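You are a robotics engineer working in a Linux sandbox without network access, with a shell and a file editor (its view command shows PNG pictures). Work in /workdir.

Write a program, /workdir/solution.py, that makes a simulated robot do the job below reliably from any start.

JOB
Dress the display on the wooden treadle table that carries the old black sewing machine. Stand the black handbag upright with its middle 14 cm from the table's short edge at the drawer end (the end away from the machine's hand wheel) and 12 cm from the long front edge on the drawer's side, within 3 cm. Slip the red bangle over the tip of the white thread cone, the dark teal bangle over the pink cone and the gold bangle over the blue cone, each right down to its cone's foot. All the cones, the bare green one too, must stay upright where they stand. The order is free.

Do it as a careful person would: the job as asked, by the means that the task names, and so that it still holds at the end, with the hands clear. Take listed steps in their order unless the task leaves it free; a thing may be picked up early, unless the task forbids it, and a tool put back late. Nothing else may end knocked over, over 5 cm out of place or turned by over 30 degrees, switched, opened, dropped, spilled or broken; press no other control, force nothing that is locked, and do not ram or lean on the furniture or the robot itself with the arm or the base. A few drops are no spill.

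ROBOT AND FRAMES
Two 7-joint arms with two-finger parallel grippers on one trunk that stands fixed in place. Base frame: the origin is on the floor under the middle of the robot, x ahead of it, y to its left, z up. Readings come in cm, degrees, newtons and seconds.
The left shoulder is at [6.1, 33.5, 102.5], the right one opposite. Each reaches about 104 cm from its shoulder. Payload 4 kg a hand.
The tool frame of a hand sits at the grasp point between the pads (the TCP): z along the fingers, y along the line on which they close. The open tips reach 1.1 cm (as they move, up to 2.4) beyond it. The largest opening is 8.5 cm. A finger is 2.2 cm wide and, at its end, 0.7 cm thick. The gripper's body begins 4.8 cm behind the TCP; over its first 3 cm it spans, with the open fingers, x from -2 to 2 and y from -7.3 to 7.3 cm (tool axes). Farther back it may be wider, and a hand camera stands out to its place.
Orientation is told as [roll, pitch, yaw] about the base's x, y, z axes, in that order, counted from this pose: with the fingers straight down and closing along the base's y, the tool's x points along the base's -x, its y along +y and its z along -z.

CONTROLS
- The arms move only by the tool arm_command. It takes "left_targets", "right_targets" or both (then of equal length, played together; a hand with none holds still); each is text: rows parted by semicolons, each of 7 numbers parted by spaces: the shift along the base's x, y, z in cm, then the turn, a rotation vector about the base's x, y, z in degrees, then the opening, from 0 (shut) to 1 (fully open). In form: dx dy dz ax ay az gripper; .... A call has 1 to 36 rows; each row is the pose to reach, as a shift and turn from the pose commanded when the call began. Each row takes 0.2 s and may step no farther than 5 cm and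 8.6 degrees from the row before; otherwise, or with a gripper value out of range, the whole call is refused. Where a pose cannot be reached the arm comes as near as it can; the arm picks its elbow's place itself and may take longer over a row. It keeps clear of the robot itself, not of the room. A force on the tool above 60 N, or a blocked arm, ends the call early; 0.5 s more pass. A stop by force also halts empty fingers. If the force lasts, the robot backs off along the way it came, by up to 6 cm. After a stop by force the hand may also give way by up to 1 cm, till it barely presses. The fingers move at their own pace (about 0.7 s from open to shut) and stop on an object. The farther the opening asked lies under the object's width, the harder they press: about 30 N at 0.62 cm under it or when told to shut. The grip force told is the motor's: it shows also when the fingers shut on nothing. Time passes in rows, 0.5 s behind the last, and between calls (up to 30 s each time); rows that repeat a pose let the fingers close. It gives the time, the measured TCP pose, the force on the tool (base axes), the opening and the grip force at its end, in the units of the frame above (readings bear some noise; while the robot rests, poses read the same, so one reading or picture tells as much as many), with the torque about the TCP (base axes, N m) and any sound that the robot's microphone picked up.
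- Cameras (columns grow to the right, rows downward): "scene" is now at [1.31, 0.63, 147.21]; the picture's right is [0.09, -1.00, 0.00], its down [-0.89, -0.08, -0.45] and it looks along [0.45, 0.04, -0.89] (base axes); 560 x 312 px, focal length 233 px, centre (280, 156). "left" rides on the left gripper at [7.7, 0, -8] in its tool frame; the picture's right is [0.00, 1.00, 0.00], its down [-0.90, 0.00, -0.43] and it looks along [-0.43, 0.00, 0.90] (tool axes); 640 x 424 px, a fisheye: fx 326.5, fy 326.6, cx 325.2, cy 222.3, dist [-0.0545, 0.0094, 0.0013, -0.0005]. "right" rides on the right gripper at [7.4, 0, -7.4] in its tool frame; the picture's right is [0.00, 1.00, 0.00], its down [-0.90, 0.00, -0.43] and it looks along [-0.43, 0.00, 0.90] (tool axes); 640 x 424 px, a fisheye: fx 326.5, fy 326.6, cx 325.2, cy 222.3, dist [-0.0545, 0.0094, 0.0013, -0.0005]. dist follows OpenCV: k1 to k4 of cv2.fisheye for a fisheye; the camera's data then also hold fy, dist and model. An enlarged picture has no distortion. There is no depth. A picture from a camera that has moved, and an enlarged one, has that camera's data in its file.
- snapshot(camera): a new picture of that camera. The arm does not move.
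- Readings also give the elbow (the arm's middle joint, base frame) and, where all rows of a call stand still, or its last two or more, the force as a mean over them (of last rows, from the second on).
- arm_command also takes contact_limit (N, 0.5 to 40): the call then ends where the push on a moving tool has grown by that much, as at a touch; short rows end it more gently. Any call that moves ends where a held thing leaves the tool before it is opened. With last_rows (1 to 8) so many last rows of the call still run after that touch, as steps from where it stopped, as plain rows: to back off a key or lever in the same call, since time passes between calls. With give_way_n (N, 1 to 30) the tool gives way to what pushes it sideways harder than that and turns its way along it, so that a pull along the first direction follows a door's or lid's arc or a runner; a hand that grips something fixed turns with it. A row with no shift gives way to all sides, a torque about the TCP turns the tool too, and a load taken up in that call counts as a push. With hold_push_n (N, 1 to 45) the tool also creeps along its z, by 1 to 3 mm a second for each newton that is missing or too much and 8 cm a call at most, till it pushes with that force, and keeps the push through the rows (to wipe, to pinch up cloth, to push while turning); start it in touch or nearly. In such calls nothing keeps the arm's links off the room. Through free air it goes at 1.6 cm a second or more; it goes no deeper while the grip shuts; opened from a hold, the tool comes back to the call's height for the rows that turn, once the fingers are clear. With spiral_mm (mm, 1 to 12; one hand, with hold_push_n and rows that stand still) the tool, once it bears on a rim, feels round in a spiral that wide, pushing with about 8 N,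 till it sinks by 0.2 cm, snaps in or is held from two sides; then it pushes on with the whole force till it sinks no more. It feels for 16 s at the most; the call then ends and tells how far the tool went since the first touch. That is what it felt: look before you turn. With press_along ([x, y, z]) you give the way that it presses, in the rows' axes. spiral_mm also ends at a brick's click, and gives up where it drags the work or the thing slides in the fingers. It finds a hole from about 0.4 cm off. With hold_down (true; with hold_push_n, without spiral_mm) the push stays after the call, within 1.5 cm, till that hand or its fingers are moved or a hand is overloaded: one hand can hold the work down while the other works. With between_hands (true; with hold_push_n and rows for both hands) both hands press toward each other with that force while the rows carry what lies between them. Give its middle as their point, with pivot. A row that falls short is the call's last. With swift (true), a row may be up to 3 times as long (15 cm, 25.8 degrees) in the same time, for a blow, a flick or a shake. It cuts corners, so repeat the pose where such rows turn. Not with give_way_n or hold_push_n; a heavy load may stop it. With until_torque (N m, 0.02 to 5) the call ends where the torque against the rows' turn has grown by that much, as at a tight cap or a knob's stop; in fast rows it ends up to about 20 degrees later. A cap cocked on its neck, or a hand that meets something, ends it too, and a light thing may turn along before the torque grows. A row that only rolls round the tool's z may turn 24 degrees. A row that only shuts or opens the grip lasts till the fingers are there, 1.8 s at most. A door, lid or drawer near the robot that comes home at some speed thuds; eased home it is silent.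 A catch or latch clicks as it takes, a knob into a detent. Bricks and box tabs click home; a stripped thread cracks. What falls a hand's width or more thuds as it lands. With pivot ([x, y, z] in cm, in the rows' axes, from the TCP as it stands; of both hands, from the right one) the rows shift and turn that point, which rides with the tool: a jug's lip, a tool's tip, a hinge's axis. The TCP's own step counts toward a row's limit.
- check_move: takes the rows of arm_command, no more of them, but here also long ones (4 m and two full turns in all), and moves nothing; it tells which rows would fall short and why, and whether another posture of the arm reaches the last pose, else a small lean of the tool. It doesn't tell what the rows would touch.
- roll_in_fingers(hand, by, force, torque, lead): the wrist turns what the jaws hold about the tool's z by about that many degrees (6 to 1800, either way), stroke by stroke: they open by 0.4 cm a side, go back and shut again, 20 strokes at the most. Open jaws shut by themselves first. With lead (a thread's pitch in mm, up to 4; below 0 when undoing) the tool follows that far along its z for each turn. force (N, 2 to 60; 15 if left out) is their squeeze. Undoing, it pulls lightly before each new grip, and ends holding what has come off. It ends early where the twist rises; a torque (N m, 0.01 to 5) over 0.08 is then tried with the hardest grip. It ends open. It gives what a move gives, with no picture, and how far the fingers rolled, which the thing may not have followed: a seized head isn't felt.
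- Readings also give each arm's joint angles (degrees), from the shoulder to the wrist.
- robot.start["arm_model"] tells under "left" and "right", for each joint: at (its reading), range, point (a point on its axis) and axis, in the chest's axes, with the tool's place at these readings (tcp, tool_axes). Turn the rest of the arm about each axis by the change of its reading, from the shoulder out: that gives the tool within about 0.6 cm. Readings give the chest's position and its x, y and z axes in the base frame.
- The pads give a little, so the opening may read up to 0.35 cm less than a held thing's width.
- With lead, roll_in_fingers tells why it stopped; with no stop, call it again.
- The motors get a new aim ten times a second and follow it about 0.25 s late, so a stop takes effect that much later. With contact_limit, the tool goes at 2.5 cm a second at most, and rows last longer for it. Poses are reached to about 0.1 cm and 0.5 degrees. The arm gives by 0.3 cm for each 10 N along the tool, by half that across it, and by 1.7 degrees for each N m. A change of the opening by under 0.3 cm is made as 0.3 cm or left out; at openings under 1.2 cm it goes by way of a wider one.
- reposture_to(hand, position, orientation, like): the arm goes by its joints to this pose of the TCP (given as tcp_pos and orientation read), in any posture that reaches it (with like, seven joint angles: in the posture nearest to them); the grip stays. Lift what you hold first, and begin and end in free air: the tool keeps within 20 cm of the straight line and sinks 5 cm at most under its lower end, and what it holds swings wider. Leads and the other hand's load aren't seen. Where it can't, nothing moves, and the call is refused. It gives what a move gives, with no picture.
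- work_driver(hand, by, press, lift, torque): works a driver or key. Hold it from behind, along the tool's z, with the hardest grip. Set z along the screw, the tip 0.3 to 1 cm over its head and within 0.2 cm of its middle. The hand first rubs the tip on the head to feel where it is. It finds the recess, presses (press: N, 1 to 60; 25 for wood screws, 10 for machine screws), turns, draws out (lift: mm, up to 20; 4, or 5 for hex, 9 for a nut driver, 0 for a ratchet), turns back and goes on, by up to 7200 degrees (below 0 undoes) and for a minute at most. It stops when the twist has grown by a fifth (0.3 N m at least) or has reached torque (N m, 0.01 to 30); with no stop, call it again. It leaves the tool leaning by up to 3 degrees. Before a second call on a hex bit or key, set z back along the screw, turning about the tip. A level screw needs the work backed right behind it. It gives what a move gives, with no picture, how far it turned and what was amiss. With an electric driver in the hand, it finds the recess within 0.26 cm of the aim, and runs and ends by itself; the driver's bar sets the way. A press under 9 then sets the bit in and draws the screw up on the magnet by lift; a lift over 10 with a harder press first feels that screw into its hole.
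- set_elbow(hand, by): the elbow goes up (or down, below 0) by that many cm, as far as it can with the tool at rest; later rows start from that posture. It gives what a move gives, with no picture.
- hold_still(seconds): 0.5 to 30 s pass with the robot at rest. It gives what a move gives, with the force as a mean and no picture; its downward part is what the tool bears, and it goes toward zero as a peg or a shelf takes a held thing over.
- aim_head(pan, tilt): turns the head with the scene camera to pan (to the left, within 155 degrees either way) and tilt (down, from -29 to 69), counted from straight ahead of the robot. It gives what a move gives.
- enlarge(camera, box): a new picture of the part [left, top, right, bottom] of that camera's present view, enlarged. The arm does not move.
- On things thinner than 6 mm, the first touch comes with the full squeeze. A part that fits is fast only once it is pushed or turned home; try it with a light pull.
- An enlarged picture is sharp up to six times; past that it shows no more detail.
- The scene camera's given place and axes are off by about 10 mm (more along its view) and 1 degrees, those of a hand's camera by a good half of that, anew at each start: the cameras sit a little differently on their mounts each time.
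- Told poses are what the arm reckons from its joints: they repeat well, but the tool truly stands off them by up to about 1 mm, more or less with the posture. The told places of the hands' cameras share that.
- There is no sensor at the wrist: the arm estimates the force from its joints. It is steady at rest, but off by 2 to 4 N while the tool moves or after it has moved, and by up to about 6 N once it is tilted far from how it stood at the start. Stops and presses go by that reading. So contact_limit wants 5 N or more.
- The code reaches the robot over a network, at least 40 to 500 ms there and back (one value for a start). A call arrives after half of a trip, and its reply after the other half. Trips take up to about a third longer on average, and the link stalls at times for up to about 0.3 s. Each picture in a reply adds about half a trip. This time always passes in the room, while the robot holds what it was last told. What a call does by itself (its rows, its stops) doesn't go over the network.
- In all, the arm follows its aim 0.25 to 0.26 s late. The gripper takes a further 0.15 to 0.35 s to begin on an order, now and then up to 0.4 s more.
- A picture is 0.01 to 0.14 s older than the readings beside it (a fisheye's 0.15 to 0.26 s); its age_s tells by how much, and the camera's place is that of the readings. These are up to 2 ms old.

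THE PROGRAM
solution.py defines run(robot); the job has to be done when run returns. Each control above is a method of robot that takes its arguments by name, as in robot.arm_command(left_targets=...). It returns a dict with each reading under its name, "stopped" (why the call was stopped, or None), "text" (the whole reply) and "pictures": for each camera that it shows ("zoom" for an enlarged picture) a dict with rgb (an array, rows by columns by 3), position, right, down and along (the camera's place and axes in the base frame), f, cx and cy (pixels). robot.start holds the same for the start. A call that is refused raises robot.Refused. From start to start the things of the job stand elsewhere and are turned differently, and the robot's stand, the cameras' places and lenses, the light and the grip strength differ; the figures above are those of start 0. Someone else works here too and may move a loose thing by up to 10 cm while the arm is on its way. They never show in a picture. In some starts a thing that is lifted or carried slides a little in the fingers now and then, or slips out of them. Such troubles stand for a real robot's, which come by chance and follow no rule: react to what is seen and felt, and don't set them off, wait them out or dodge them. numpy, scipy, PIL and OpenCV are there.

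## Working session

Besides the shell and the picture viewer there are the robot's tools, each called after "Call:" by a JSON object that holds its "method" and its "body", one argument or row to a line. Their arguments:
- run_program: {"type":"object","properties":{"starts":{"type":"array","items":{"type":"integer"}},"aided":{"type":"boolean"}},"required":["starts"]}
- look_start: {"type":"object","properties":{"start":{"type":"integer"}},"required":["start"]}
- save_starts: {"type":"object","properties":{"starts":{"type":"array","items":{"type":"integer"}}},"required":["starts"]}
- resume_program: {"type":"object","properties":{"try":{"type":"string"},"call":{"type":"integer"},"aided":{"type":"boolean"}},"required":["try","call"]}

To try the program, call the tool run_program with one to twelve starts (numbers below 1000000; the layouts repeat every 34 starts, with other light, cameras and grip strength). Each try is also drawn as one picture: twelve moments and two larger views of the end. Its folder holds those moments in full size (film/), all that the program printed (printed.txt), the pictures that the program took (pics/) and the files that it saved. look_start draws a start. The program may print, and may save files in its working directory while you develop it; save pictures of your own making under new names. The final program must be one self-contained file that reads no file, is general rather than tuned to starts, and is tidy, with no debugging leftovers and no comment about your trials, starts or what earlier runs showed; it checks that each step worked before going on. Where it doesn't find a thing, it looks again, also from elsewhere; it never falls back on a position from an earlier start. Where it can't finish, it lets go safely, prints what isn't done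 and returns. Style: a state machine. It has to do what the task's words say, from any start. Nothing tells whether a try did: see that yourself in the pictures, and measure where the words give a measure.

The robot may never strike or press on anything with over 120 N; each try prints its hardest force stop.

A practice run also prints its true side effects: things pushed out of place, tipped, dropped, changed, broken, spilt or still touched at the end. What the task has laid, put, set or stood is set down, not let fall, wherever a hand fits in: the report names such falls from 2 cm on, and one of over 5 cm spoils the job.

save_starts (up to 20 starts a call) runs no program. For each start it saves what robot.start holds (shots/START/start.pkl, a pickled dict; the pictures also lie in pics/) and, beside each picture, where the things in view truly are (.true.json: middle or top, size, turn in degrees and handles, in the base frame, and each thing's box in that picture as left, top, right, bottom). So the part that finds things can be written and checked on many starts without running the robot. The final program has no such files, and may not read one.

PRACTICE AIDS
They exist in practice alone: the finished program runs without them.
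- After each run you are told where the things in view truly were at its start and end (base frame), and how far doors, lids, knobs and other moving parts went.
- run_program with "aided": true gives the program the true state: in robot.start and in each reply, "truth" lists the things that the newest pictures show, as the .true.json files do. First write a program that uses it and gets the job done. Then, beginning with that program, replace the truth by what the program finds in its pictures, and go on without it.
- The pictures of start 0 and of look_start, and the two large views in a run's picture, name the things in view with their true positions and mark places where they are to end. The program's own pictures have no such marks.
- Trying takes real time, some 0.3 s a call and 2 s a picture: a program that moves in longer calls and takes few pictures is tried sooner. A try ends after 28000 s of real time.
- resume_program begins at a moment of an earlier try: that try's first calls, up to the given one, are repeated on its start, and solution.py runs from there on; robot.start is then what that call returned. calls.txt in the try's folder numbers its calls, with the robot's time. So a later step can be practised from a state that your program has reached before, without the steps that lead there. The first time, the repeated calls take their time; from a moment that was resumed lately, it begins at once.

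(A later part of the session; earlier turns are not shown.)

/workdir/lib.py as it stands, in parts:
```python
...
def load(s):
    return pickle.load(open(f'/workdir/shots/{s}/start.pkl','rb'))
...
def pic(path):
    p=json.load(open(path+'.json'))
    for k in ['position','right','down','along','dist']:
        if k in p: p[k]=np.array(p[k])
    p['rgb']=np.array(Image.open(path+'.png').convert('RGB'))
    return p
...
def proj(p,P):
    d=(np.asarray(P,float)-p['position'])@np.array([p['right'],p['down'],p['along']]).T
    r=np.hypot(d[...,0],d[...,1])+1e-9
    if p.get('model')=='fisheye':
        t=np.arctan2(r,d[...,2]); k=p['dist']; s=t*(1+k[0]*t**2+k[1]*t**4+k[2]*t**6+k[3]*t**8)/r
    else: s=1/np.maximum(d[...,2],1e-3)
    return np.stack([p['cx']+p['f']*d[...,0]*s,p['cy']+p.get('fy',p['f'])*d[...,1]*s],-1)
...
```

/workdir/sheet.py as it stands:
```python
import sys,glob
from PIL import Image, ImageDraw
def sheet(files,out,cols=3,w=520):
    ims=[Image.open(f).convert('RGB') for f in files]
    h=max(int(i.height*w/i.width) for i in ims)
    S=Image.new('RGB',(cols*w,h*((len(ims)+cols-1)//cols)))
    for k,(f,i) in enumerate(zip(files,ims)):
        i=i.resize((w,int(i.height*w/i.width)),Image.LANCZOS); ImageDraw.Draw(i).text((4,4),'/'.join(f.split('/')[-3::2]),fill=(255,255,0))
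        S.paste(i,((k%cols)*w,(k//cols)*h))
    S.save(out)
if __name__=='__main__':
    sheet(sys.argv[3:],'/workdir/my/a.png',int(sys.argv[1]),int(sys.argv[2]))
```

Call:
{"method": "run_program", "body": {
  "starts": [1,7,14,33,23,9],
  "aided": true
}}

```text
start 1: the program ran to its end; ended at 133 s after 85 calls; force stops 0; side effects: none; picture: runs/008_start1/film.png
truly, at the start (base frame, cm): quilted handbag middle [50.5, 15.2, 83.7], turned -68.0 degrees; treadle table top top [65.5, 13.5, 76.0], turned -70.0 degrees; bangle middle [52.7, -4.2, 76.9], turned -90.0 degrees; thread cone middle [63.3, 1.8, 81.7], turned -90.0 degrees; bangle middle [56.0, -13.1, 76.9], turned -90.0 degrees; thread cone middle [65.5, -9.3, 81.7], turned -33.0 degrees; bangle middle [59.2, -22.0, 76.9], turned -90.0 degrees; thread cone middle [71.6, -19.3, 81.7], turned -106.0 degrees; thread cone middle [44.1, 39.7, 81.7], turned -174.0 degrees
truly, at the end (base frame, cm): quilted handbag middle [48.0, 32.0, 83.7], turned -158.0 degrees; treadle table top top [65.5, 13.5, 76.0], turned -70.0 degrees; bangle middle [63.3, 1.8, 79.2], turned -55.0 degrees; thread cone middle [63.3, 1.8, 81.7], turned -90.0 degrees; bangle middle [65.5, -9.3, 79.1], turned -45.0 degrees; thread cone middle [65.5, -9.3, 81.7], turned -32.0 degrees; bangle middle [71.6, -19.3, 79.1], turned -77.0 degrees; thread cone middle [71.6, -19.3, 81.7], turned -106.0 degrees; thread cone middle [44.1, 39.7, 81.7], turned -174.0 degrees; old sewing machine hand wheel middle [83.9, -3.4, 89.2], turned to -0.0 degrees (shut 0.0, open 360.0)
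truly, parts that move: old sewing machine hand wheel turns from 0 (shut) to 360 (open) degrees: -0 at the start, -0 to -0 on the way, -0 at the end; treadle table drawer slides from 0 (shut) to 225 (open) mm: 0 at the start, 0 to 0 on the way, 0 at the end; treadle table flywheel turns from 0 (shut) to 360 (open) degrees: -0 at the start, -0 to -0 on the way, -0 at the end
urvey 20.9 [-18.1  -9.   34. ] 110 [ 16  16  21  79 -15  83  76] 8.53 0.2
survey 24.2 [-14. -16.  34.] 180 [ 38   3  19  95   4  67 -20] 8.53 1.2
bag above 27.4 [ -6.7 -13.6  23.9] 112 [29 25 11 83 -5 72 51] 8.53 0.2
bag near 28.9 [ -6.7 -13.5  17.4] 112 [28 29 10 90 -6 62 51] 8.53 0.6
route [-23.2 -10.   92. ] 26 2.0
    bag lifted bag now [ -6.8 -13.4   1.5] tilt 0.0 yaw -68.0 was [ -6.7 -13.5  -0. ]
bag lifted 35.1 [ -6.8 -13.4  15.1] 112 [29 31 12 92 -7 58 52] 7.01 -3.5
carry None
    bag carried bag now [-23.2 -10.1   1. ] tilt 0.0 yaw -158.0 was [ -6.8 -13.4   1.5]
bag carried 41.8 [-23.2 -10.   15.3] 22 [ -6  24 -10 103   5  53 152] 7.01 -4.2
    bag done bag now [-23.4 -10.1  -0. ] tilt 0.0 yaw -158.0 was [-23.2 -10.1   1. ]
bag done 47.8 [-23.3 -10.1  30.4] 22 [ -7  16 -12  85   4  80 153] 8.53 0.8
red pick -45.0 2.2
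red above 53.8 [ 12.  -18.4  17.2] -205 [100  65  85 102 -35  39 -43] 8.03 0.7
red near 55.8 [ 12.  -18.3   5.1] -205 [ 96  74  72 105 -43  28 -46] 8.03 2.6
red lifted 62.6 [ 11.9 -18.4  15.1] -205 [ 99  66  82 103 -36  37 -44] 7.01 -1.2
red place -10.0 2.1
red over 65.6 [10.1 -6.5 15.3] -170 [ 68  42  40 103 -30   0  -6] 7.01 0.0
red half 69.1 [10.1 -6.6  9.8] -170 [ 63  47  32 105 -29  -8  -8] 7.01 1.5
seat True [0.02 0.03 0.15]
red done 77.9 [10.1 -6.6 19.2] -170 [ 72  40  47 102 -30   6  -6] 7.84 -2.0
teal pick -45.0 2.1
teal above 80.0 [ 21.4 -18.4  17.2] -205 [ 92  56  79 112 -36  24 -32] 8.12 1.7
teal near 81.9 [ 21.4 -18.4   5.1] -205 [ 85  65  62 114 -44   9 -35] 8.12 0.8
teal lifted 88.8 [ 21.4 -18.3  15.1] -205 [ 91  58  77 113 -38  22 -32] 7.01 0.1
teal place 0.0 2.5
teal over 91.9 [21.5 -8.2 15.2] -160 [ 26  33   5 113   4 -13  -6] 7.01 1.3
teal half 95.2 [21.4 -8.2  9.8] -160 [ 27  40   6 114   2 -22  -6] 7.01 4.0
seat True [-0.01 -0.02  0.12]
teal done 104.3 [21.3 -8.2 19.3] -160 [ 27  28   6 110   2  -6  -5] 7.84 -0.6
gold pick 0.0 6.7
gold above 106.5 [ 31.3 -18.5  17.2] -160 [ -5  23 -13 128  22 -19  -8] 8.12 0.1
gold near 108.4 [ 31.2 -18.5   5.1] -160 [  4  43  -3 132  13 -43   2] 8.12 1.2
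gold lifted 115.2 [ 31.2 -18.6  15.1] -160 [ -2  26 -10 129  19 -23  -5] 7.01 1.0
gold place 10.0 2.0
gold over 118.2 [33.  -5.9 15.3] -150 [-18  42 -32 102  38  -4  -8] 7.01 1.0
gold half 121.5 [33.  -6.   9.8] -150 [-12  46 -22 104  38 -13  -8] 7.01 1.3
seat True [0.03 0.01 0.02]
gold done 130.7 [33.  -6.  19.3] -150 [-23  39 -40 101  40   4  -9] 7.81 1.2
final 133.0 [ 22. -18.  26.] -160 [ -8  16 -38 108  30  26 -28] 7.81 1.8

start 7: the program ran to its end; ended at 144 s after 85 calls; force stops 0; side effects: none; picture: runs/008_start7/film.png
truly, at the start (base frame, cm): quilted handbag middle [46.5, 17.1, 83.7], turned -68.0 degrees; treadle table top top [60.5, 13.5, 76.0], turned -70.0 degrees; bangle middle [52.9, 0.1, 76.9], turned -88.0 degrees; thread cone middle [60.0, 10.6, 81.7], turned 147.0 degrees; bangle middle [53.3, -10.8, 76.9], turned -111.0 degrees; thread cone middle [64.1, -8.9, 81.7], turned -90.0 degrees; bangle middle [56.1, -23.6, 76.9], turned -172.0 degrees; thread cone middle [69.9, -17.8, 81.7], turned 70.0 degrees; thread cone middle [39.3, 41.0, 81.7], turned -113.0 degrees
truly, at the end (base frame, cm): quilted handbag middle [43.0, 32.6, 83.7], turned -158.0 degrees; treadle table top top [60.5, 13.5, 76.0], turned -70.0 degrees; bangle middle [60.0, 10.6, 79.0], turned -63.0 degrees; thread cone middle [60.0, 10.6, 81.7], turned 147.0 degrees; bangle middle [64.1, -9.0, 79.2], turned -110.0 degrees; thread cone middle [64.1, -9.0, 81.7], turned -90.0 degrees; bangle middle [69.9, -17.8, 79.1], turned -136.0 degrees; thread cone middle [69.9, -17.8, 81.7], turned 70.0 degrees; thread cone middle [39.3, 41.0, 81.7], turned -113.0 degrees; old sewing machine hand wheel middle [78.9, -3.4, 89.2], turned to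 -0.0 degrees (shut 0.0, open 360.0)
truly, parts that move: old sewing machine hand wheel turns from 0 (shut) to 360 (open) degrees: -0 at the start, -0 to -0 on the way, -0 at the end; treadle table drawer slides from 0 (shut) to 225 (open) mm: 0 at the start, 0 to 0 on the way, 0 at the end; treadle table flywheel turns from 0 (shut) to 360 (open) degrees: -0 at the start, -0 to -0 on the way, -0 at the end
110 [-6 10 -9 87 -8 80 69] 8.51 1.5
survey 26.0 [-14.1 -16.   34. ] 180 [  6  -2 -17 101   6  67 -24] 8.51 0.7
bag above 29.3 [ -8.1 -12.   24. ] 112 [  6  21 -22  90   8  70  39] 8.51 1.9
bag near 31.0 [ -8.3 -11.9  17.5] 112 [  7  25 -21  98  10  58  37] 8.51 0.9
route [-24. -10.  92.] 25 2.4
    bag lifted bag now [ -8.2 -11.9   1.5] tilt 1.0 yaw -68.0 was [ -8.2 -11.9  -0. ]
bag lifted 37.8 [ -8.2 -11.9  15.2] 112 [  7  27 -20 100  11  55  37] 6.99 -4.8
carry None
    bag carried bag now [-24.  -10.    1.5] tilt 1.0 yaw -158.0 was [ -8.2 -11.9   1.5]
bag carried 44.6 [-23.9 -10.   15.1] 22 [-32  24 -44 112  21  52 136] 6.99 -6.3
    bag done bag now [-23.9  -9.9  -0. ] tilt 0.0 yaw -158.0 was [-24.  -10.    1.5]
bag done 51.2 [-23.9 -10.   29.7] 22 [-38  14 -48  94  11  78 145] 8.51 -1.2
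red pick -25.0 2.0
red above 57.7 [  9.7 -12.1  17.1] -185 [ 96  46  62 110   0  14 -58] 8.06 1.1
red near 59.8 [  9.9 -12.2   5.1] -185 [ 90  60  54 113  -7   1 -63] 8.06 -0.4
red lifted 67.1 [  9.8 -12.2  15.2] -185 [ 95  48  61 111  -3  12 -57] 6.92 -2.0
red place 0.0 3.3
red over 70.3 [ 2.5 -1.8 15.3] -160 [ 71  43  36  99   8   1 -40] 6.92 0.5
red half 74.0 [ 2.6 -2.   9.8] -160 [ 70  49  35 101   5  -7 -41] 6.92 -0.6
seat True [-0.03  0.01 -0.04]
red done 83.6 [ 2.6 -1.9 19.3] -160 [ 70  38  35  97  10   7 -40] 7.79 -0.4
teal pick 0.0 2.6
teal above 86.3 [ 20.4 -15.6  17.1] -160 [ 60  24  40 134  22 -23 -33] 8.13 -0.4
teal near 88.4 [ 20.4 -15.6   5.1] -160 [ 55  48  36 137  14 -48 -35] 8.13 1.7
teal lifted 95.6 [ 20.4 -15.5  15.2] -160 [ 59  28  40 135  21 -28 -33] 6.95 -0.7
teal place 0.0 2.6
teal over 98.5 [22.2 -4.7 15.2] -160 [ 43  34  27 115  33 -17 -43] 6.95 -0.8
teal half 102.2 [22.3 -4.8  9.7] -160 [ 45  42  30 118  27 -28 -40] 6.95 0.5
seat True [ 0.04 -0.02  0.22]
teal done 111.6 [22.4 -4.8 19.2] -160 [ 39  28  21 114  34 -10 -42] 7.83 -0.2
gold pick 5.0 9.6
gold above 113.9 [ 33.3 -17.3  17.1] -155 [ 16  21  22 133  57 -33 -37] 8.17 1.0
gold near 116.0 [ 33.5 -17.3   5.2] -155 [ 18  45  26 137  38 -57 -20] 8.17 0.5
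gold lifted 124.0 [ 33.4 -17.3  15.1] -155 [ 17  25  24 134  53 -37 -33] 6.95 -2.7
gold place 40.0 2.1
gold over 127.5 [32.9 -2.2 15.3] -120 [  5  44  18  89 103 -57 -63] 6.95 -0.5
gold half 131.0 [32.9 -2.2  9.8] -120 [  4  50  16  90  98 -54 -55] 6.95 0.9
seat True [0.   0.02 0.1 ]
gold done 140.5 [32.9 -2.2 19.2] -120 [  5  41  18  87 107 -59 -68] 7.79 -1.4
final 143.6 [ 22. -18.  26.] -160 [  88   14   76  118  144  -27 -149] 7.79 -0.4

start 14: the program crashed; ended at 9 s after 7 calls; force stops 0; side effects: none; picture: runs/008_start14/film.png
truly, at the start (base frame, cm): quilted handbag middle [51.6, 12.4, 83.7], turned -68.0 degrees; treadle table top top [65.5, 13.5, 76.0], turned -70.0 degrees; bangle middle [54.9, -5.7, 76.9], turned -90.0 degrees; thread cone middle [65.5, 0.3, 81.7], turned -90.0 degrees; bangle middle [58.2, -14.6, 76.9], turned -90.0 degrees; thread cone middle [68.7, -8.6, 81.7], turned 63.0 degrees; bangle middle [61.4, -23.6, 76.9], turned -90.0 degrees; thread cone middle [72.6, -17.6, 81.7], turned 176.0 degrees; thread cone middle [40.6, 33.7, 81.7], turned -168.0 degrees
truly, at the end (base frame, cm): quilted handbag middle [51.6, 12.4, 83.7], turned -68.0 degrees; treadle table top top [65.5, 13.5, 76.0], turned -70.0 degrees; bangle middle [54.9, -5.7, 76.9], turned -90.0 degrees; thread cone middle [65.5, 0.3, 81.7], turned -90.0 degrees; bangle middle [58.2, -14.6, 76.9], turned -90.0 degrees; thread cone middle [68.7, -8.6, 81.7], turned 63.0 degrees; bangle middle [61.4, -23.6, 76.9], turned -90.0 degrees; thread cone middle [72.6, -17.6, 81.7], turned 176.0 degrees; thread cone middle [40.6, 33.7, 81.7], turned -168.0 degrees; old sewing machine hand wheel middle [83.9, -3.4, 89.2], turned to -0.0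 degrees (shut 0.0, open 360.0)
truly, parts that move: old sewing machine hand wheel turns from 0 (shut) to 360 (open) degrees: -0 at the start, -0 to -0 on the way, -0 at the end
survey 2.5 [-30.1 -14.   42. ] 20 [  1  14  13  66  -5 110 171] 8.52 -0.3
SHORT [-4.62690219 -2.4606012   1.81      ] [ 17.1  53.2 -20.6  18.5  16.2 117.3 172. ]
   KEY right hand out of reach, approached as far as the arm can row 8 (row 8: joint 6 at its end (1 is at the shoulder); short by 2.0 cm and 2.0 degrees)
survey 6.5 [ 22.7 -13.2  31.8] 20 [ 17  53 -21  18  16 117 172] 8.52 0.4
SHORT [-1.29943637 -5.41533139  3.7       ] [ 18.8  52.9  -9.3  18.1   6.9 117.3 173.6]
   KEY right hand out of reach, approached as far as the arm can row 1 (row 1: joint 6, 7 at its end (1 is at the shoulder); short by 0.4 cm and 3.0 degrees)
survey 8.1 [ 22.6 -13.1  31.7] -70 [ 19  53  -9  18   7 117 174] 8.52 -1.1
Traceback (most recent call last):
  File "solution.py", line 267, in run
    go(R,w.from_table(p),Y+yaw,tilt); snap(R,'survey')
    ~~^^^^^^^^^^^^^^^^^^^^^^^^^^^^^^
  File "solution.py", line 249, in go
    s=h.move(*a,**k)
  File "solution.py", line 214, in move
    return self.play(start + shares[:, None] * change, **options)
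           ~~~~~~~~~^^^^^^^^^^^^^^^^^^^^^^^^^^^^^^^^^^^^^^^^^^^^^
  File "solution.py", line 195, in play
    self.reading = self.robot.arm_command(**self.rows(part), **options)
                   ~~~~~~~~~~~~~~~~~~~~~~^^^^^^^^^^^^^^^^^^^^^^^^^^^^^^
Refused: row 1 steps farther than a row can; nothing moved

start 33: the program ran to its end; ended at 142 s after 85 calls; force stops 0; side effects: none; picture: runs/008_start33/film.png
truly, at the start (base frame, cm): quilted handbag middle [48.9, 14.1, 83.7], turned -68.0 degrees; treadle table top top [60.5, 13.5, 76.0], turned -70.0 degrees; bangle middle [54.4, -4.6, 76.9], turned 88.0 degrees; thread cone middle [64.0, 0.7, 81.7], turned 21.0 degrees; bangle middle [54.8, -13.1, 76.9], turned -90.0 degrees; thread cone middle [67.7, -9.0, 81.7], turned 107.0 degrees; bangle middle [58.0, -22.0, 76.9], turned -90.0 degrees; thread cone middle [69.6, -18.9, 81.7], turned -90.0 degrees; thread cone middle [49.9, 32.9, 81.7], turned 161.0 degrees
truly, at the end (base frame, cm): quilted handbag middle [41.5, 32.2, 83.7], turned -83.0 degrees; treadle table top top [60.5, 13.5, 76.0], turned -70.0 degrees; bangle middle [64.1, 0.7, 79.2], turned 149.0 degrees; thread cone middle [64.1, 0.7, 81.7], turned 21.0 degrees; bangle middle [67.7, -9.0, 79.1], turned -116.0 degrees; thread cone middle [67.7, -9.0, 81.7], turned 107.0 degrees; bangle middle [69.6, -18.9, 79.1], turned -65.0 degrees; thread cone middle [69.5, -18.9, 81.7], turned -90.0 degrees; thread cone middle [49.9, 32.9, 81.7], turned 161.0 degrees; old sewing machine hand wheel middle [78.9, -3.4, 89.2], turned to -0.0 degrees (shut 0.0, open 360.0)
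truly, parts that move: old sewing machine hand wheel turns from 0 (shut) to 360 (open) degrees: -0 at the start, -0 to -0 on the way, -0 at the end; treadle table drawer slides from 0 (shut) to 225 (open) mm: 0 at the start, 0 to 0 on the way, 0 at the end; treadle table flywheel turns from 0 (shut) to 360 (open) degrees: -0 at the start, -0 to -0 on the way, -0 at the end
80 [-11  -2 -33 100   5  68 -23] 8.53 -0.6
bag above 30.6 [ -4.5 -10.7  23.9] 112 [ -2  30 -41  84  20  74  27] 8.53 -1.5
bag near 32.2 [ -4.6 -10.7  17.5] 112 [ -1  33 -39  91  23  64  24] 8.53 1.3
route [-24.  -11.5 167. ] 30 1.7
    bag lifted bag now [ -4.6 -10.6   1.5] tilt 0.0 yaw -68.0 was [ -4.5 -10.7  -0. ]
bag lifted 38.6 [ -4.5 -10.6  15.2] 112 [ -1  35 -39  93  25  61  22] 6.99 -4.7
carry None
    bag carried bag now [-24.1 -11.5   1.5] tilt 1.0 yaw -83.0 was [ -4.6 -10.6   1.5]
bag carried 46.2 [-24.  -11.5  15.2] 97 [-34  23 -46 114  21  51  60] 6.99 -5.6
    bag done bag now [-24.1 -11.5  -0. ] tilt 0.0 yaw -83.0 was [-24.1 -11.5   1.5]
bag done 52.7 [-24.  -11.5  29.7] 97 [-43  12 -53  96  10  77  71] 8.53 -0.5
red pick -70.0 1.9
red above 58.6 [ 14.5 -12.1  17.1] -230 [ 88  74  88  78 -30  70 -68] 8.03 -1.5
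    red near teal now [23.9 -8.8  0. ] tilt 0.0 yaw -91.0 was [ 23.  -14.5   0. ]
red near 60.5 [ 14.5 -12.1   5.2] -230 [ 88  84  82  81 -37  62 -73] 8.03 0.1
red lifted 67.8 [ 14.5 -12.   15.1] -230 [ 88  75  86  79 -31  68 -69] 6.97 -0.9
red place -10.0 2.2
red over 71.8 [13.2 -1.5 15.2] -170 [ 65  42  38 103 -28  -1  -5] 6.97 -1.2
red half 75.2 [13.2 -1.5  9.7] -170 [ 60  46  31 105 -28  -9  -7] 6.97 0.9
seat True [0.02 0.03 0.2 ]
red done 84.3 [13.2 -1.6 19.2] -170 [ 68  39  44 102 -28   5  -5] 7.85 -0.7
teal pick 20.0 1.5
teal above 87.0 [24.1 -9.1 17.2] -140 [-18  33 -37 118  32  -9   0] 7.85 1.4
teal near 89.0 [24.  -9.3  5.1] -140 [ -4  47 -19 122  25 -30  10] 7.85 0.8
teal lifted 96.0 [24.1 -9.3 15.1] -140 [-15  35 -33 119  31 -12   1] 6.97 0.1
teal place -5.0 0.6
teal over 98.4 [23.6 -1.3 15.2] -165 [ 31  35  10 109  -9 -11   0] 6.97 -0.2
teal half 101.8 [23.5 -1.4  9.8] -165 [ 30  41   8 110  -9 -19  -2] 6.97 0.7
seat True [-0.03 -0.03  0.08]
teal done 111.0 [23.5 -1.4 19.3] -165 [ 35  31  15 106 -11  -3   1] 7.88 0.6
gold pick 0.0 8.0
gold above 113.3 [ 32.5 -14.9  17.2] -160 [ -6  23 -15 130  16 -20  -2] 7.88 0.5
gold near 115.2 [ 32.5 -14.9   5.2] -160 [ -1  43  -8 134  11 -44   6] 7.88 0.8
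gold lifted 123.0 [ 32.5 -15.   15.1] -160 [ -5  26 -13 132  14 -24   0] 6.99 0.1
gold place 25.0 2.2
gold over 126.0 [33.8 -2.9 15.3] -135 [-38  56 -62  99  51  14   6] 6.99 0.7
gold half 129.6 [33.7 -3.   9.6] -135 [-34  59 -53 100  53   5   5] 6.99 0.6
seat True [ 0.01 -0.04  0.13]
gold done 138.8 [33.8 -3.  19.2] -135 [-40  54 -67  96  47  20   9] 7.85 0.3
final 141.2 [ 21.9 -18.   26.1] -160 [-18  12 -51 114  34  26 -35] 7.85 1.2

start 23: the program ran to its end; ended at 204 s after 107 calls; force stops 0; side effects: none; picture: runs/008_start23/film.png
truly, at the start (base frame, cm): quilted handbag middle [40.7, 5.2, 83.7], turned -68.0 degrees; treadle table top top [55.5, 3.5, 76.0], turned -70.0 degrees; bangle middle [42.9, -14.2, 76.9], turned -90.0 degrees; thread cone middle [54.5, -9.9, 81.7], turned 171.0 degrees; bangle middle [46.2, -23.1, 76.9], turned -90.0 degrees; thread cone middle [56.3, -18.9, 81.7], turned -90.0 degrees; bangle middle [49.4, -32.0, 76.9], turned -90.0 degrees; thread cone middle [58.7, -30.7, 81.7], turned 166.0 degrees; thread cone middle [33.9, 29.4, 81.7], turned 101.0 degrees; old sewing machine hand wheel middle [73.9, -13.4, 89.2], turned to -0.0 degrees (shut 0.0, open 360.0)
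truly, at the end (base frame, cm): quilted handbag middle [38.2, 21.9, 83.7], turned -153.0 degrees; treadle table top top [55.5, 3.5, 76.0], turned -70.0 degrees; bangle middle [54.5, -9.9, 79.0], turned -83.0 degrees; thread cone middle [54.5, -9.9, 81.7], turned 171.0 degrees; bangle middle [56.4, -18.9, 79.2], turned -40.0 degrees; thread cone middle [56.4, -18.9, 81.7], turned -90.0 degrees; bangle middle [58.7, -30.8, 79.2], turned -111.0 degrees; thread cone middle [58.7, -30.7, 81.7], turned 166.0 degrees; thread cone middle [33.9, 29.4, 81.7], turned 101.0 degrees; old sewing machine hand wheel middle [73.9, -13.4, 89.2], turned to -0.0 degrees (shut 0.0, open 360.0)
truly, parts that move: old sewing machine hand wheel turns from 0 (shut) to 360 (open) degrees: -0 at the start, -0 to -0 on the way, -0 at the end; treadle table drawer slides from 0 (shut) to 225 (open) mm: 0 at the start, 0 to 0 on the way, 0 at the end; treadle table flywheel turns from 0 (shut) to 360 (open) degrees: -0 at the start, -0 to -0 on the way, -0 at the end
 -200 [  72   30   33  110   54   34 -110] 7.84 -1.8
teal pick -50.0 2.5
teal above 103.1 [ 21.4 -18.2  17.1] -210 [  82   25   45  133   68   30 -134] 8.12 -1.5
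teal near 107.0 [ 21.5 -18.1   5.1] -210 [  32   46  -20  135  100   62 -175] 8.12 -1.5
STOP stopped in row 11 (right hand): the held thing left the tool; the commanded pose is now the measured one
    teal lifted teal now [ 21.7 -17.8   0. ] tilt 0.0 yaw -88.0 was [ 21.8 -17.8  13. ]
teal lifted 115.0 [ 21.5 -18.   15.2] -210 [   7   38  -56  132   87   78 -153] 5.67 -2.3
teal pick -50.0 2.6
teal above 119.4 [ 21.4 -18.1  17.1] -210 [   6   34  -58  130   84   78 -149] 8.09 -1.2
teal near 122.1 [ 21.3 -18.1   5.1] -210 [  16   55  -45  134  100   83 -171] 8.09 -0.9
    teal lifted teal now [ 21.6 -17.9  11.5] tilt 2.0 yaw -86.0 was [ 21.7 -17.8  13. ]
teal lifted 130.3 [ 21.4 -18.1  15.1] -210 [   8   37  -55  132   87   78 -153] 6.85 -2.4
teal place 20.0 1.0
STOP stopped in row 10 (right hand): the held thing left the tool; the commanded pose is now the measured one
   KEY heard thud
    teal over teal now [ 25.1 -13.5   0. ] tilt 0.0 yaw -40.0 was [21.3 -6.9 11.5]
    teal over gold now [ 31.5 -18.1   0. ] tilt 0.0 yaw -91.0 was [ 31.3 -17.9   0. ]
teal over 133.8 [ 21.4 -11.9  15.2] -171 [ -25   36  -61  140  131   48 -130] 0.09 -0.4
teal pick 20.0 0.9
teal above 139.0 [ 25.3 -13.9  17.1] -140 [ -62   40  -69  132  153    5 -102] 8.0 0.4
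teal near 141.7 [ 25.2 -13.9   5.1] -140 [-56  69 -64 137 155  30 -85] 8.0 0.9
teal lifted 149.9 [ 25.3 -13.9  15.1] -140 [-61  48 -72 133 134  13 -80] 6.88 -0.3
teal place 20.0 1.0
teal over 153.0 [21.5 -7.4 15.3] -140 [-47  48 -69 126 131  17 -83] 6.88 -0.7
teal half 157.3 [21.5 -7.2  9.8] -140 [-45  60 -68 128 140  27 -84] 6.88 -0.1
seat True [-0.01 -0.04  0.15]
teal done 167.8 [21.5 -7.3 19.3] -140 [-47  37 -65 124 122   6 -80] 7.87 -0.4
gold pick 20.0 3.9
gold above 170.7 [ 31.7 -18.5  17.2] -140 [-76  40 -68 131 139  -8 -77] 7.87 0.0
gold near 173.4 [ 31.6 -18.5   5.1] -140 [-71  68 -64 135 146  18 -66] 7.87 -0.2
gold lifted 181.6 [ 31.7 -18.5  15.1] -140 [-75  45 -67 132 138  -3 -73] 6.97 0.5
gold place 0.0 3.2
gold over 184.9 [33.3 -9.3 15.3] -160 [-58  52 -74 128 128  30 -87] 6.97 -1.0
gold half 189.0 [33.3 -9.1  9.8] -160 [-55  62 -71 130 139  39 -90] 6.97 -1.3
seat True [ 0.   -0.02  0.14]
gold done 199.6 [33.3 -9.1 19.4] -160 [-60  42 -74 126 117  21 -81] 7.84 -1.1
final 202.9 [ 22.  -18.1  25.9] -160 [ -72   27 -105  125   56   36  -46] 7.84 -0.6

start 9: the program ran to its end; ended at 140 s after 85 calls; force stops 0; side effects: none; picture: runs/008_start9/film.png
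truly, at the start (base frame, cm): quilted handbag middle [46.1, 6.5, 83.7], turned -68.0 degrees; treadle table top top [60.5, 3.5, 76.0], turned -70.0 degrees; bangle middle [49.9, -12.8, 76.9], turned -90.0 degrees; thread cone middle [61.2, -9.7, 81.7], turned 27.0 degrees; bangle middle [53.2, -21.7, 76.9], turned -90.0 degrees; thread cone middle [64.1, -20.0, 81.7], turned 177.0 degrees; bangle middle [54.8, -30.6, 76.9], turned -94.0 degrees; thread cone middle [65.8, -29.1, 81.7], turned 130.0 degrees; thread cone middle [58.0, 33.3, 81.7], turned 173.0 degrees
truly, at the end (base frame, cm): quilted handbag middle [43.0, 22.7, 83.7], turned -68.0 degrees; treadle table top top [60.5, 3.5, 76.0], turned -70.0 degrees; bangle middle [61.2, -9.8, 79.1], turned -60.0 degrees; thread cone middle [61.2, -9.8, 81.7], turned 27.0 degrees; bangle middle [64.1, -20.0, 79.1], turned -45.0 degrees; thread cone middle [64.1, -20.0, 81.7], turned 178.0 degrees; bangle middle [65.8, -29.1, 79.1], turned -68.0 degrees; thread cone middle [65.8, -29.1, 81.7], turned 130.0 degrees; thread cone middle [58.0, 33.3, 81.7], turned 173.0 degrees; old sewing machine hand wheel middle [78.9, -13.4, 89.2], turned to -0.0 degrees (shut 0.0, open 360.0)
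truly, parts that move: old sewing machine hand wheel turns from 0 (shut) to 360 (open) degrees: -0 at the start, -0 to -0 on the way, -0 at the end; treadle table drawer slides from 0 (shut) to 225 (open) mm: 0 at the start, 0 to 0 on the way, 0 at the end; treadle table flywheel turns from 0 (shut) to 360 (open) degrees: -0 at the start, -0 to -0 on the way, -0 at the end
80 [ 53   4  15  94   8  70 -40] 8.51 -1.6
bag above 28.1 [ -7.7 -12.5  23.9] 112 [39 25  8 83 -3 72 38] 8.51 -0.1
bag near 29.7 [ -7.7 -12.5  17.5] 112 [38 29  7 89 -4 62 38] 8.51 -0.3
route [-24. -10. 182.] 26 3.8
    bag lifted bag now [ -7.7 -12.5   1.5] tilt 1.0 yaw -68.0 was [ -7.7 -12.5  -0. ]
bag lifted 36.3 [ -7.7 -12.6  15.1] 112 [39 31  8 91 -5 59 39] 7.0 -6.5
carry None
    bag carried bag now [-23.9  -9.9   1.5] tilt 1.0 yaw -68.0 was [ -7.7 -12.5   1.5]
bag carried 43.3 [-23.9  -9.9  15.2] 112 [ 23  20  10 110  -4  51  57] 7.0 -6.1
    bag done bag now [-24.   -9.9  -0. ] tilt 0.0 yaw -68.0 was [-23.9  -9.9   1.5]
bag done 50.0 [-23.9 -10.   29.6] 112 [23 11  9 93 -2 77 54] 8.51 -0.7
red pick -45.0 2.2
red above 57.4 [ 11.3 -15.9  17.1] -205 [  61   28   11  118   68   46 -131] 8.05 1.0
red near 59.5 [ 11.3 -15.8   5.1] -205 [  63   46   14  120   85   37 -159] 8.05 1.3
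red lifted 66.5 [ 11.4 -15.9  15.1] -205 [  61   31   11  118   70   44 -136] 7.0 0.7
red place -15.0 2.4
red over 69.4 [12.6 -4.3 15.3] -175 [  40   31    9  118  126   20 -150] 7.0 0.4
red half 72.8 [12.5 -4.3  9.7] -175 [  33   38    0  119  134   29 -158] 7.0 0.4
seat True [-0.01 -0.03  0.12]
red done 82.0 [12.5 -4.3 19.3] -175 [  30   26   -6  115  103   24 -123] 7.85 0.1
teal pick -60.0 2.2
teal above 84.7 [ 20.8 -15.7  17.1] -220 [  39   30   -4  114   68   55 -133] 8.12 1.1
teal near 86.7 [ 20.9 -15.7   5.2] -220 [  42   46    0  117   82   47 -156] 8.12 0.3
teal lifted 94.0 [ 20.8 -15.7  15.1] -220 [  40   32   -2  115   70   53 -137] 6.97 0.9
teal place -15.0 0.7
teal over 97.2 [23.2 -5.2 15.2] -175 [  10   30  -10  120  143   22 -150] 6.97 -0.6
teal half 100.6 [23.2 -5.1  9.7] -175 [   2   40  -21  122  145   35 -149] 6.97 -0.4
seat True [-0.01  0.01  0.11]
teal done 109.9 [23.2 -5.2 19.2] -175 [   5   25  -16  118  124   19 -130] 7.85 -0.6
gold pick 10.0 5.9
gold above 112.3 [ 30.2 -17.4  17.2] -150 [ -63   38  -64  130  176    6 -128] 8.15 0.6
gold near 114.3 [ 30.2 -17.5   5.1] -150 [-58  66 -61 133 158  30 -93] 8.15 0.1
gold lifted 121.3 [ 30.2 -17.5  15.1] -150 [-65  48 -70 131 136  14 -85] 6.88 -1.0
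gold place 35.0 2.0
gold over 124.2 [32.7 -6.5 15.2] -125 [-43  48 -41  95 148 -32 -83] 6.88 -0.8
gold half 127.5 [32.7 -6.5  9.8] -125 [-43  54 -42  96 149 -26 -78] 6.88 -0.1
seat True [ 0.03 -0.01  0.14]
gold done 136.7 [32.7 -6.6 19.3] -125 [-43  44 -41  93 150 -37 -88] 7.88 -0.5
final 139.5 [ 22.  -18.1  26. ] -160 [  -3    3  -10  120  162  -23 -152] 7.88 0.0
```

```bash
cd /workdir; cat > t_hold.py <<'E'
import json,sys,numpy as np
for d in sys.argv[1:]:
    L=json.load(open(d+'/log.json')); out=d.split('/')[-1]+' '
    for e in L:
        t=e['tag'].split()
        if t[0] in('red','teal','gold') and t[1] in('lifted','half'):
            A=np.array(e['axes']); corner=np.array(e['tcp'])+A@[-1.1,0,1.6]; r=np.array(e['things'][t[0]]); f=A[:,2]*[1,1,0]; f/=np.linalg.norm(f)
            out+=f"{t[0][0]}{t[1][0]}({(r[:3]-corner)@f:.1f},{r[2]-corner[2]:.1f},{r[3]:.0f},{e['width']:.2f}) "
    print(out)
E
python3 t_hold.py runs/008_start*; cd runs/008_start23; head -24 printed.txt | tail -14 | cut -c1-120; python3 - <<'E'
import json,glob,sys
sys.path.insert(0,'/workdir')
from sheet import sheet
L=json.load(open('log.json')); F=sorted(f for f in glob.glob('/workdir/runs/008_start23/pics/*.png') if '/000_' not in f)
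sheet([f for f,e in zip(F,L) if e['tag'].startswith('teal')][1:10],'/workdir/my/a.png',3,480)
E
```

```text
008_start1 rl(0.1,-0.2,0,7.01) rh(0.1,-0.3,0,7.01) tl(-0.0,-0.3,0,7.01) th(-0.1,-0.4,0,7.01) gl(0.1,-0.3,1,7.01) gh(-0.1,-0.3,0,7.01) 
008_start14 
008_start23 rl(0.0,-0.7,1,6.97) rh(-0.0,-0.7,1,6.97) tl(-0.1,-13.3,0,5.67) tl(-0.1,-1.7,2,6.85) tl(-0.0,-0.3,0,6.88) th(-0.0,-0.3,0,6.88) gl(-0.0,-0.4,0,6.97) gh(0.0,-0.4,0,6.97) 
008_start33 rl(0.1,-0.2,0,6.97) rh(0.0,-0.3,0,6.97) tl(0.1,-0.3,1,6.97) th(0.1,-0.3,0,6.97) gl(0.1,-0.3,0,6.99) gh(0.0,-0.1,0,6.99) 
008_start7 rl(0.0,-0.3,0,6.92) rh(0.1,-0.3,0,6.92) tl(0.0,-0.3,1,6.95) th(0.0,-0.3,1,6.95) gl(-0.0,-0.2,0,6.95) gh(-0.0,-0.3,0,6.95) 
008_start9 rl(0.0,-0.3,0,7.00) rh(-0.0,-0.2,0,7.00) tl(0.0,-0.2,1,6.97) th(0.1,-0.2,0,6.97) gl(-0.1,-0.3,0,6.88) gh(-0.0,-0.3,0,6.88) 
    bag lifted bag now [ -6.7 -13.3   1.3] tilt 0.0 yaw -69.0 was [ -6.7 -13.3  -0. ]
bag lifted 43.5 [ -6.7 -13.3  15.1] 112 [ 27  28 -16  98   9  55  22] 7.01 -5.3
carry None
    bag carried bag now [-23.2 -10.1   1.5] tilt 0.0 yaw -153.0 was [ -6.7 -13.3   1.3]
bag carried 51.3 [-23.3 -10.   15.1] 27 [-11  19 -38 116  15  50 118] 7.01 -4.4
    bag done bag now [-23.2 -10.   -0. ] tilt 0.0 yaw -153.0 was [-23.2 -10.1   1.5]
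bag done 59.0 [-23.3 -10.   29.7] 27 [-17   8 -40  98   5  76 129] 8.53 -0.4
red pick -45.0 2.2
red above 70.0 [ 12.  -18.2  17.1] -205 [ 101   32   56  128   46   29 -118] 8.03 -1.2
red near 73.3 [ 12.1 -18.3   5.2] -205 [  94   53   47  131   71   14 -157] 8.03 -2.3
    red lifted red now [ 12.3 -17.9  12.5] tilt 1.0 yaw -88.0 was [ 12.3 -17.9  13. ]
red lifted 81.8 [ 12.  -18.2  15.1] -205 [  91   31   40  128   59   34 -133] 6.97 -2.7
red place -40.0 2.0
red over 85.5 [11.9 -5.9 15.2] -200 [  75   37   37  113   58   27 -119] 6.97 -2.5
```

View /workdir/my/a.png

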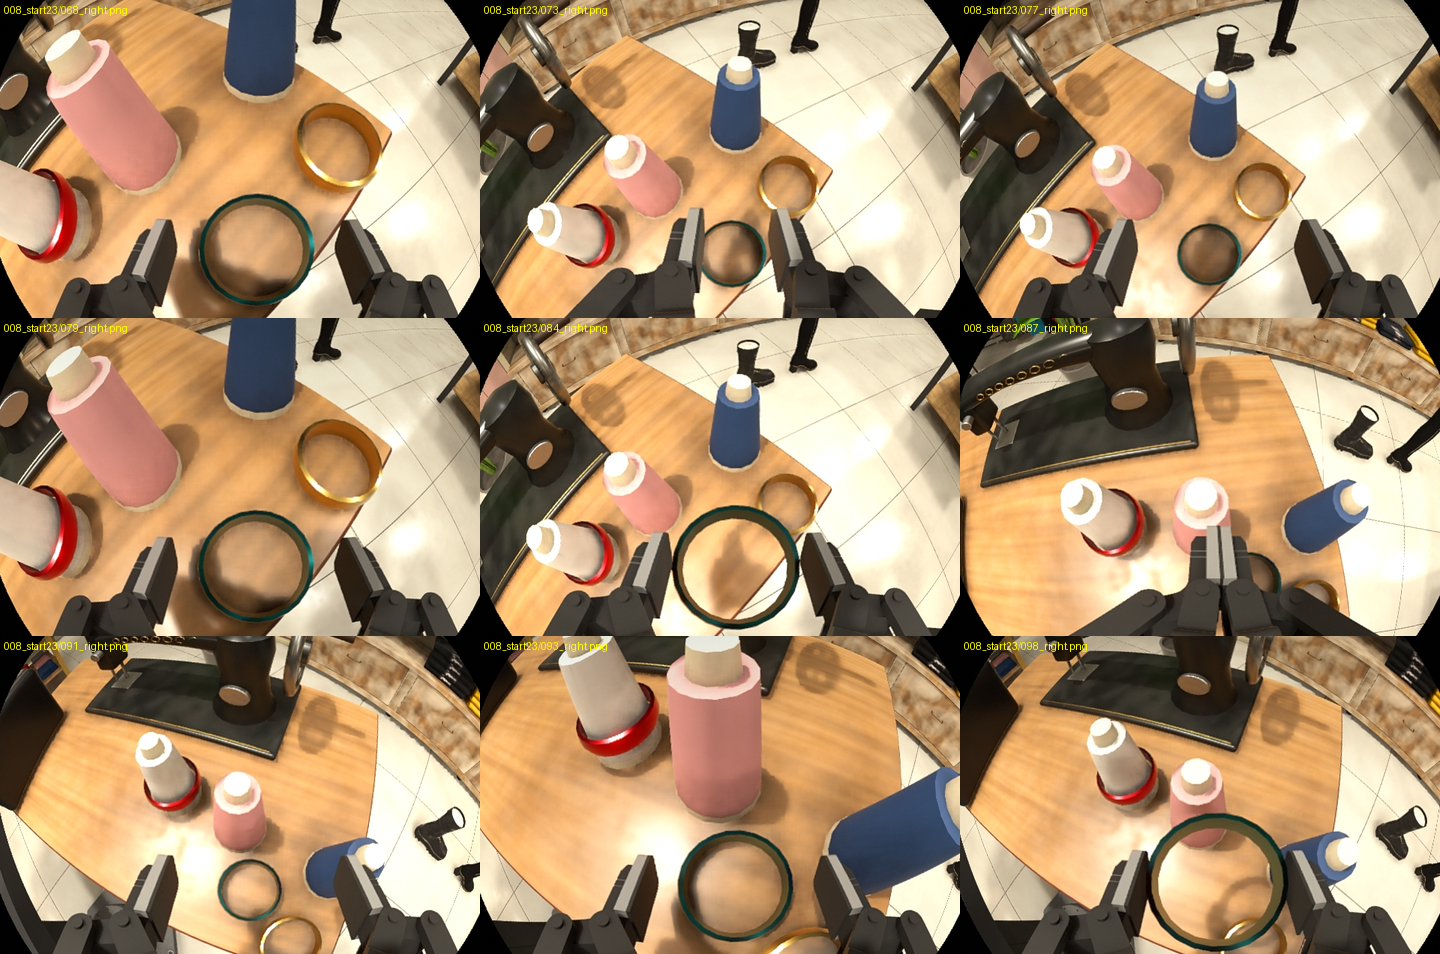

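```bash
cd /workdir; cat > t_shape.py <<'E'
# dev tool: generic-gradient outline fit from true poses; calibrates cameras, reports residuals per outline part
import glob,sys
from lib import *
from scipy.spatial.transform import Rotation
from scipy.spatial import ConvexHull
from scipy import ndimage
np.set_printoptions(precision=2,suppress=True,linewidth=150)
def rz(a): return Rotation.from_euler('z',a,degrees=True).as_matrix()
def runpics(d):
    L=json.load(open(d+'/log.json')); F=sorted(f for f in glob.glob(d+'/pics/*.png') if '/000_' not in f)
    return [(pic(f[:-4]),e) for f,e in zip(F,L)]
def corrected(p,e):
    A=np.array([p['right'],p['down'],p['along']]); q=dict(p); q['position']=p['position']+e[:3]@A
    B=A@Rotation.from_rotvec(e[3:]@A,degrees=True).as_matrix().T; q['right'],q['down'],q['along']=B; return q
def circ(r,z,n=48):
    a=np.arange(n)*2*np.pi/n; return np.c_[r*np.cos(a),r*np.sin(a),np.full(n,z)]
def hull(P,C,sp):
    d=P-C; w=d.mean(0); w/=np.linalg.norm(w); u=np.cross(w,[1,.1,0]); u/=np.linalg.norm(u); v=np.cross(w,u)
    V=P[ConvexHull(np.c_[d@u,d@v]/(d@w)[:,None]).vertices]; T=np.roll(V,-1,0)-V
    N=np.cross(T,V-C); l=np.linalg.norm(N,axis=1); N/=l[:,None]; l/=np.linalg.norm(V-C,axis=1)
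    s=np.r_[0,np.cumsum(l)]; t=np.arange(sp/2,s[-1],sp); i=np.searchsorted(s,t)-1
    return V[i]+T[i]*((t-s[i])/l[i])[:,None],N[i]
def search(p,P,N,reach):
    px=np.median(np.linalg.norm(P-p['position'],axis=1))/p['f']; k=int(reach/px*2)+4; o=np.arange(-k,k+1)*px/2
    uv=proj(p,P[:,None]+N[:,None]*o[None,:,None]).astype('f4')
    c=cv2.remap(p['rgb'].astype('f4'),uv[...,0],uv[...,1],cv2.INTER_LINEAR); c=np.sqrt(c)
    g=np.linalg.norm(ndimage.gaussian_filter1d(c,1.5,axis=1,order=1),axis=2)*np.exp(-.5*(o/reach/1.5)**2); g[:,:3]=0; g[:,-3:]=0
    i=g.argmax(1); r=np.arange(len(P)); a,b,cc=g[r,i-1],g[r,i],g[r,np.minimum(i+1,2*k)]
    off=o[i]+px/2*.5*(a-cc)/np.minimum(a-2*b+cc,-1e-6)
    m=uv[:,k]; ok=(b>.25)&(m[:,0]>12)&(m[:,0]<628)&(m[:,1]>8)&(m[:,1]<416)&(np.hypot(m[:,0]-325,m[:,1]-222)<310)
    return off,ok,px
DIM=dict(tx=38,ty0=22,ty1=22)
def parts(e,C):
    t=np.array(e['table']); A=rz(t[3])
    for nm,a,b,n in (('front',[-37,-22,0],[37,-22,0],[0,-1,0]),('back',[-37,22,0],[37,22,0],[0,1,0]),('left',[-38,-21,0],[-38,21,0],[-1,0,0]),('right',[38,-21,0],[38,21,0],[1,0,0])):
        a,b,n=map(np.array,(a,b,n)); k=dict(front=.4,back=.9,left=.4,right=.4)[nm]
        P=np.linspace(a-k*n,b-k*n,40)@A.T+t[:3]; N=np.cross(A@(b-a),P-C); N/=np.linalg.norm(N,axis=1)[:,None]; N*=np.sign(N@(A@n))[:,None]
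        yield nm,P,N,False
    for n in('white','pink','blue','green'):
        q=np.array(e['things'][n][:3])
        if np.linalg.norm(C-q-[0,0,10])<6: continue
        yield ('tip',*hull(circ(.95,11.5)+q,C,.4),True)
        if n!='white':
            P,N=hull(np.vstack([circ(2.95,.5),circ(1.8,10)])+q,C,.5); z=P[:,2]-q[2]
            for nm,m in(('thr_bot',z<.51),('side_lo',(z>1)&(z<4)),('side_hi',(z>6)&(z<9.5))):
                if m.sum(): yield nm,P[m],N[m],True
            yield ('thr_top',*hull(circ(1.8,10)+q,C,.5),False)
            P,N=hull(np.vstack([circ(3.15,0),circ(3.15,.5),circ(1.8,10)])+q,C,.5); m=P[:,2]-q[2]<.51
            if m.sum(): yield 'flange',P[m],N[m],False
def calibrate(V,report=None):
    e=np.zeros(6)
    for reach in(1.2,.8,.5,.3,.2,.2):
        J=[];r=[];W=[]; rep={}
        for p,ent in V:
            q=corrected(p,e); C=q['position']; A=np.array([p['right'],p['down'],p['along']])
            for nm,P,N,use in parts(ent,C):
                off,ok,px=search(q,P,N,reach if use else max(reach,.5 if nm in('front','back','left','right') else .2))
                rep.setdefault(nm,[]).extend(off[ok])
                if use: J.append(np.c_[-N@A.T,-np.radians(np.cross(P-C,N))@A.T][ok]); r.append(off[ok]); W.append(np.full(ok.sum(),1/np.hypot(px*.5,.04)))
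        J=np.vstack(J);r=np.concatenate(r);W=np.concatenate(W); x=np.zeros(6)
        for it in range(10):
            w=W**2/(1+((r-J@x)/(reach/3))**2)**2; x=np.linalg.solve((J.T*w)@J+np.eye(6),(J.T*w)@r-e)
        e+=x
    if report is not None:
        print('  ',{k:(round(float(np.median(v)),2),round(float(np.median(np.abs(v-np.median(v)))),2)) for k,v in rep.items() if len(v)})
    return e
if __name__=='__main__':
    for d in sys.argv[1:]:
        V=runpics(d); out={}
        for cam in('right','left'):
            out[cam]=calibrate([(p,e) for p,e in V if e['cam']==cam and e['tag'].split()[-1] in('survey','above','done','final')],1).tolist(); print(d,cam,np.array(out[cam]))
        json.dump(out,open(d+'/cal.json','w'))
E
python3 t_shape.py runs/008_start{1,7,9,23,33}
```

```text
   {'front': (-0.21, 0.22), 'back': (0.06, 0.24), 'left': (0.13, 0.0), 'right': (-0.15, 0.19), 'tip': (0.04, 0.12), 'thr_bot': (-0.01, 0.11), 'side_lo': (0.05, 0.15), 'side_hi': (-0.0, 0.16), 'thr_top': (0.0, 0.13), 'flange': (-0.09, 0.11)}
runs/008_start1 right [-0.53 -0.87  0.69 -1.92  1.91  1.28]
   {'front': (-0.19, 0.08), 'back': (-0.03, 0.19), 'left': (-0.23, 0.13), 'right': (-0.36, 0.13), 'tip': (0.05, 0.05), 'thr_bot': (0.01, 0.05), 'side_lo': (0.05, 0.05), 'side_hi': (0.03, 0.04), 'thr_top': (0.05, 0.07), 'flange': (-0.11, 0.08)}
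runs/008_start1 left [-0.23 -0.17 -1.28 -0.56  1.   -0.33]
   {'front': (-0.23, 0.06), 'back': (-0.12, 0.12), 'left': (-0.39, 0.1), 'right': (-0.34, 0.06), 'tip': (0.05, 0.03), 'thr_bot': (0.01, 0.06), 'side_lo': (0.1, 0.04), 'side_hi': (0.05, 0.04), 'thr_top': (0.07, 0.04), 'flange': (-0.09, 0.11)}
runs/008_start7 right [-0.11  0.53 -0.86 -0.35 -0.36 -0.47]
   {'front': (-0.31, 0.05), 'back': (-0.02, 0.12), 'left': (-0.29, 0.11), 'right': (-0.27, 0.19), 'tip': (0.06, 0.05), 'thr_bot': (-0.01, 0.04), 'side_lo': (0.07, 0.04), 'side_hi': (0.03, 0.03), 'thr_top': (0.05, 0.07), 'flange': (-0.11, 0.1)}
runs/008_start7 left [-0.39 -0.13  0.86 -0.6  -0.16 -0.3 ]
   {'front': (-0.21, 0.09), 'back': (-0.16, 0.18), 'left': (-0.23, 0.07), 'right': (-0.35, 0.04), 'tip': (0.07, 0.05), 'thr_bot': (0.01, 0.05), 'side_lo': (0.08, 0.06), 'side_hi': (0.03, 0.06), 'thr_top': (0.09, 0.06), 'flange': (-0.14, 0.08)}
runs/008_start9 right [-0.44  0.07 -0.28 -0.29  0.92 -0.44]
   {'front': (-0.28, 0.18), 'back': (0.11, 0.17), 'left': (-0.05, 0.07), 'right': (-0.41, 0.08), 'tip': (0.03, 0.08), 'thr_bot': (-0.04, 0.07), 'side_lo': (0.03, 0.04), 'side_hi': (0.02, 0.05), 'thr_top': (0.03, 0.1), 'flange': (-0.18, 0.05)}
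runs/008_start9 left [-0.08  0.45 -0.29 -0.1   0.35 -0.39]
   {'front': (-0.21, 0.08), 'back': (-0.17, 0.12), 'left': (-0.44, 0.03), 'right': (-0.39, 0.06), 'tip': (0.06, 0.04), 'thr_bot': (0.05, 0.05), 'side_lo': (0.11, 0.04), 'side_hi': (0.07, 0.04), 'thr_top': (0.07, 0.04), 'flange': (-0.06, 0.11)}
runs/008_start23 right [-0.56 -0.47  0.55 -0.57 -0.32 -0.87]
   {'front': (-0.28, 0.09), 'back': (-0.07, 0.09), 'left': (-0.3, 0.1), 'right': (-0.38, 0.09), 'tip': (0.08, 0.04), 'thr_bot': (-0.02, 0.06), 'side_lo': (0.02, 0.02), 'side_hi': (0.01, 0.03), 'thr_top': (0.05, 0.06), 'flange': (-0.14, 0.06)}
runs/008_start23 left [ 0.76 -0.27 -0.36 -0.03 -0.64  0.45]
   {'front': (-0.35, 0.13), 'back': (-0.11, 0.19), 'left': (-0.19, 0.16), 'right': (-0.3, 0.08), 'tip': (0.04, 0.04), 'thr_bot': (-0.01, 0.06), 'side_lo': (0.09, 0.06), 'side_hi': (0.06, 0.07), 'thr_top': (0.07, 0.05), 'flange': (-0.06, 0.13)}
runs/008_start33 right [ 0.71 -0.25  0.73  0.43  0.3   0.  ]
   {'front': (-0.18, 0.1), 'back': (-0.05, 0.11), 'left': (-0.26, 0.04), 'right': (-0.32, 0.16), 'tip': (0.03, 0.05), 'thr_bot': (0.01, 0.07), 'side_lo': (0.04, 0.05), 'side_hi': (0.09, 0.05), 'thr_top': (0.06, 0.07), 'flange': (-0.09, 0.09)}
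runs/008_start33 left [-0.09  0.16 -0.1  -0.41  0.29  0.15]
```

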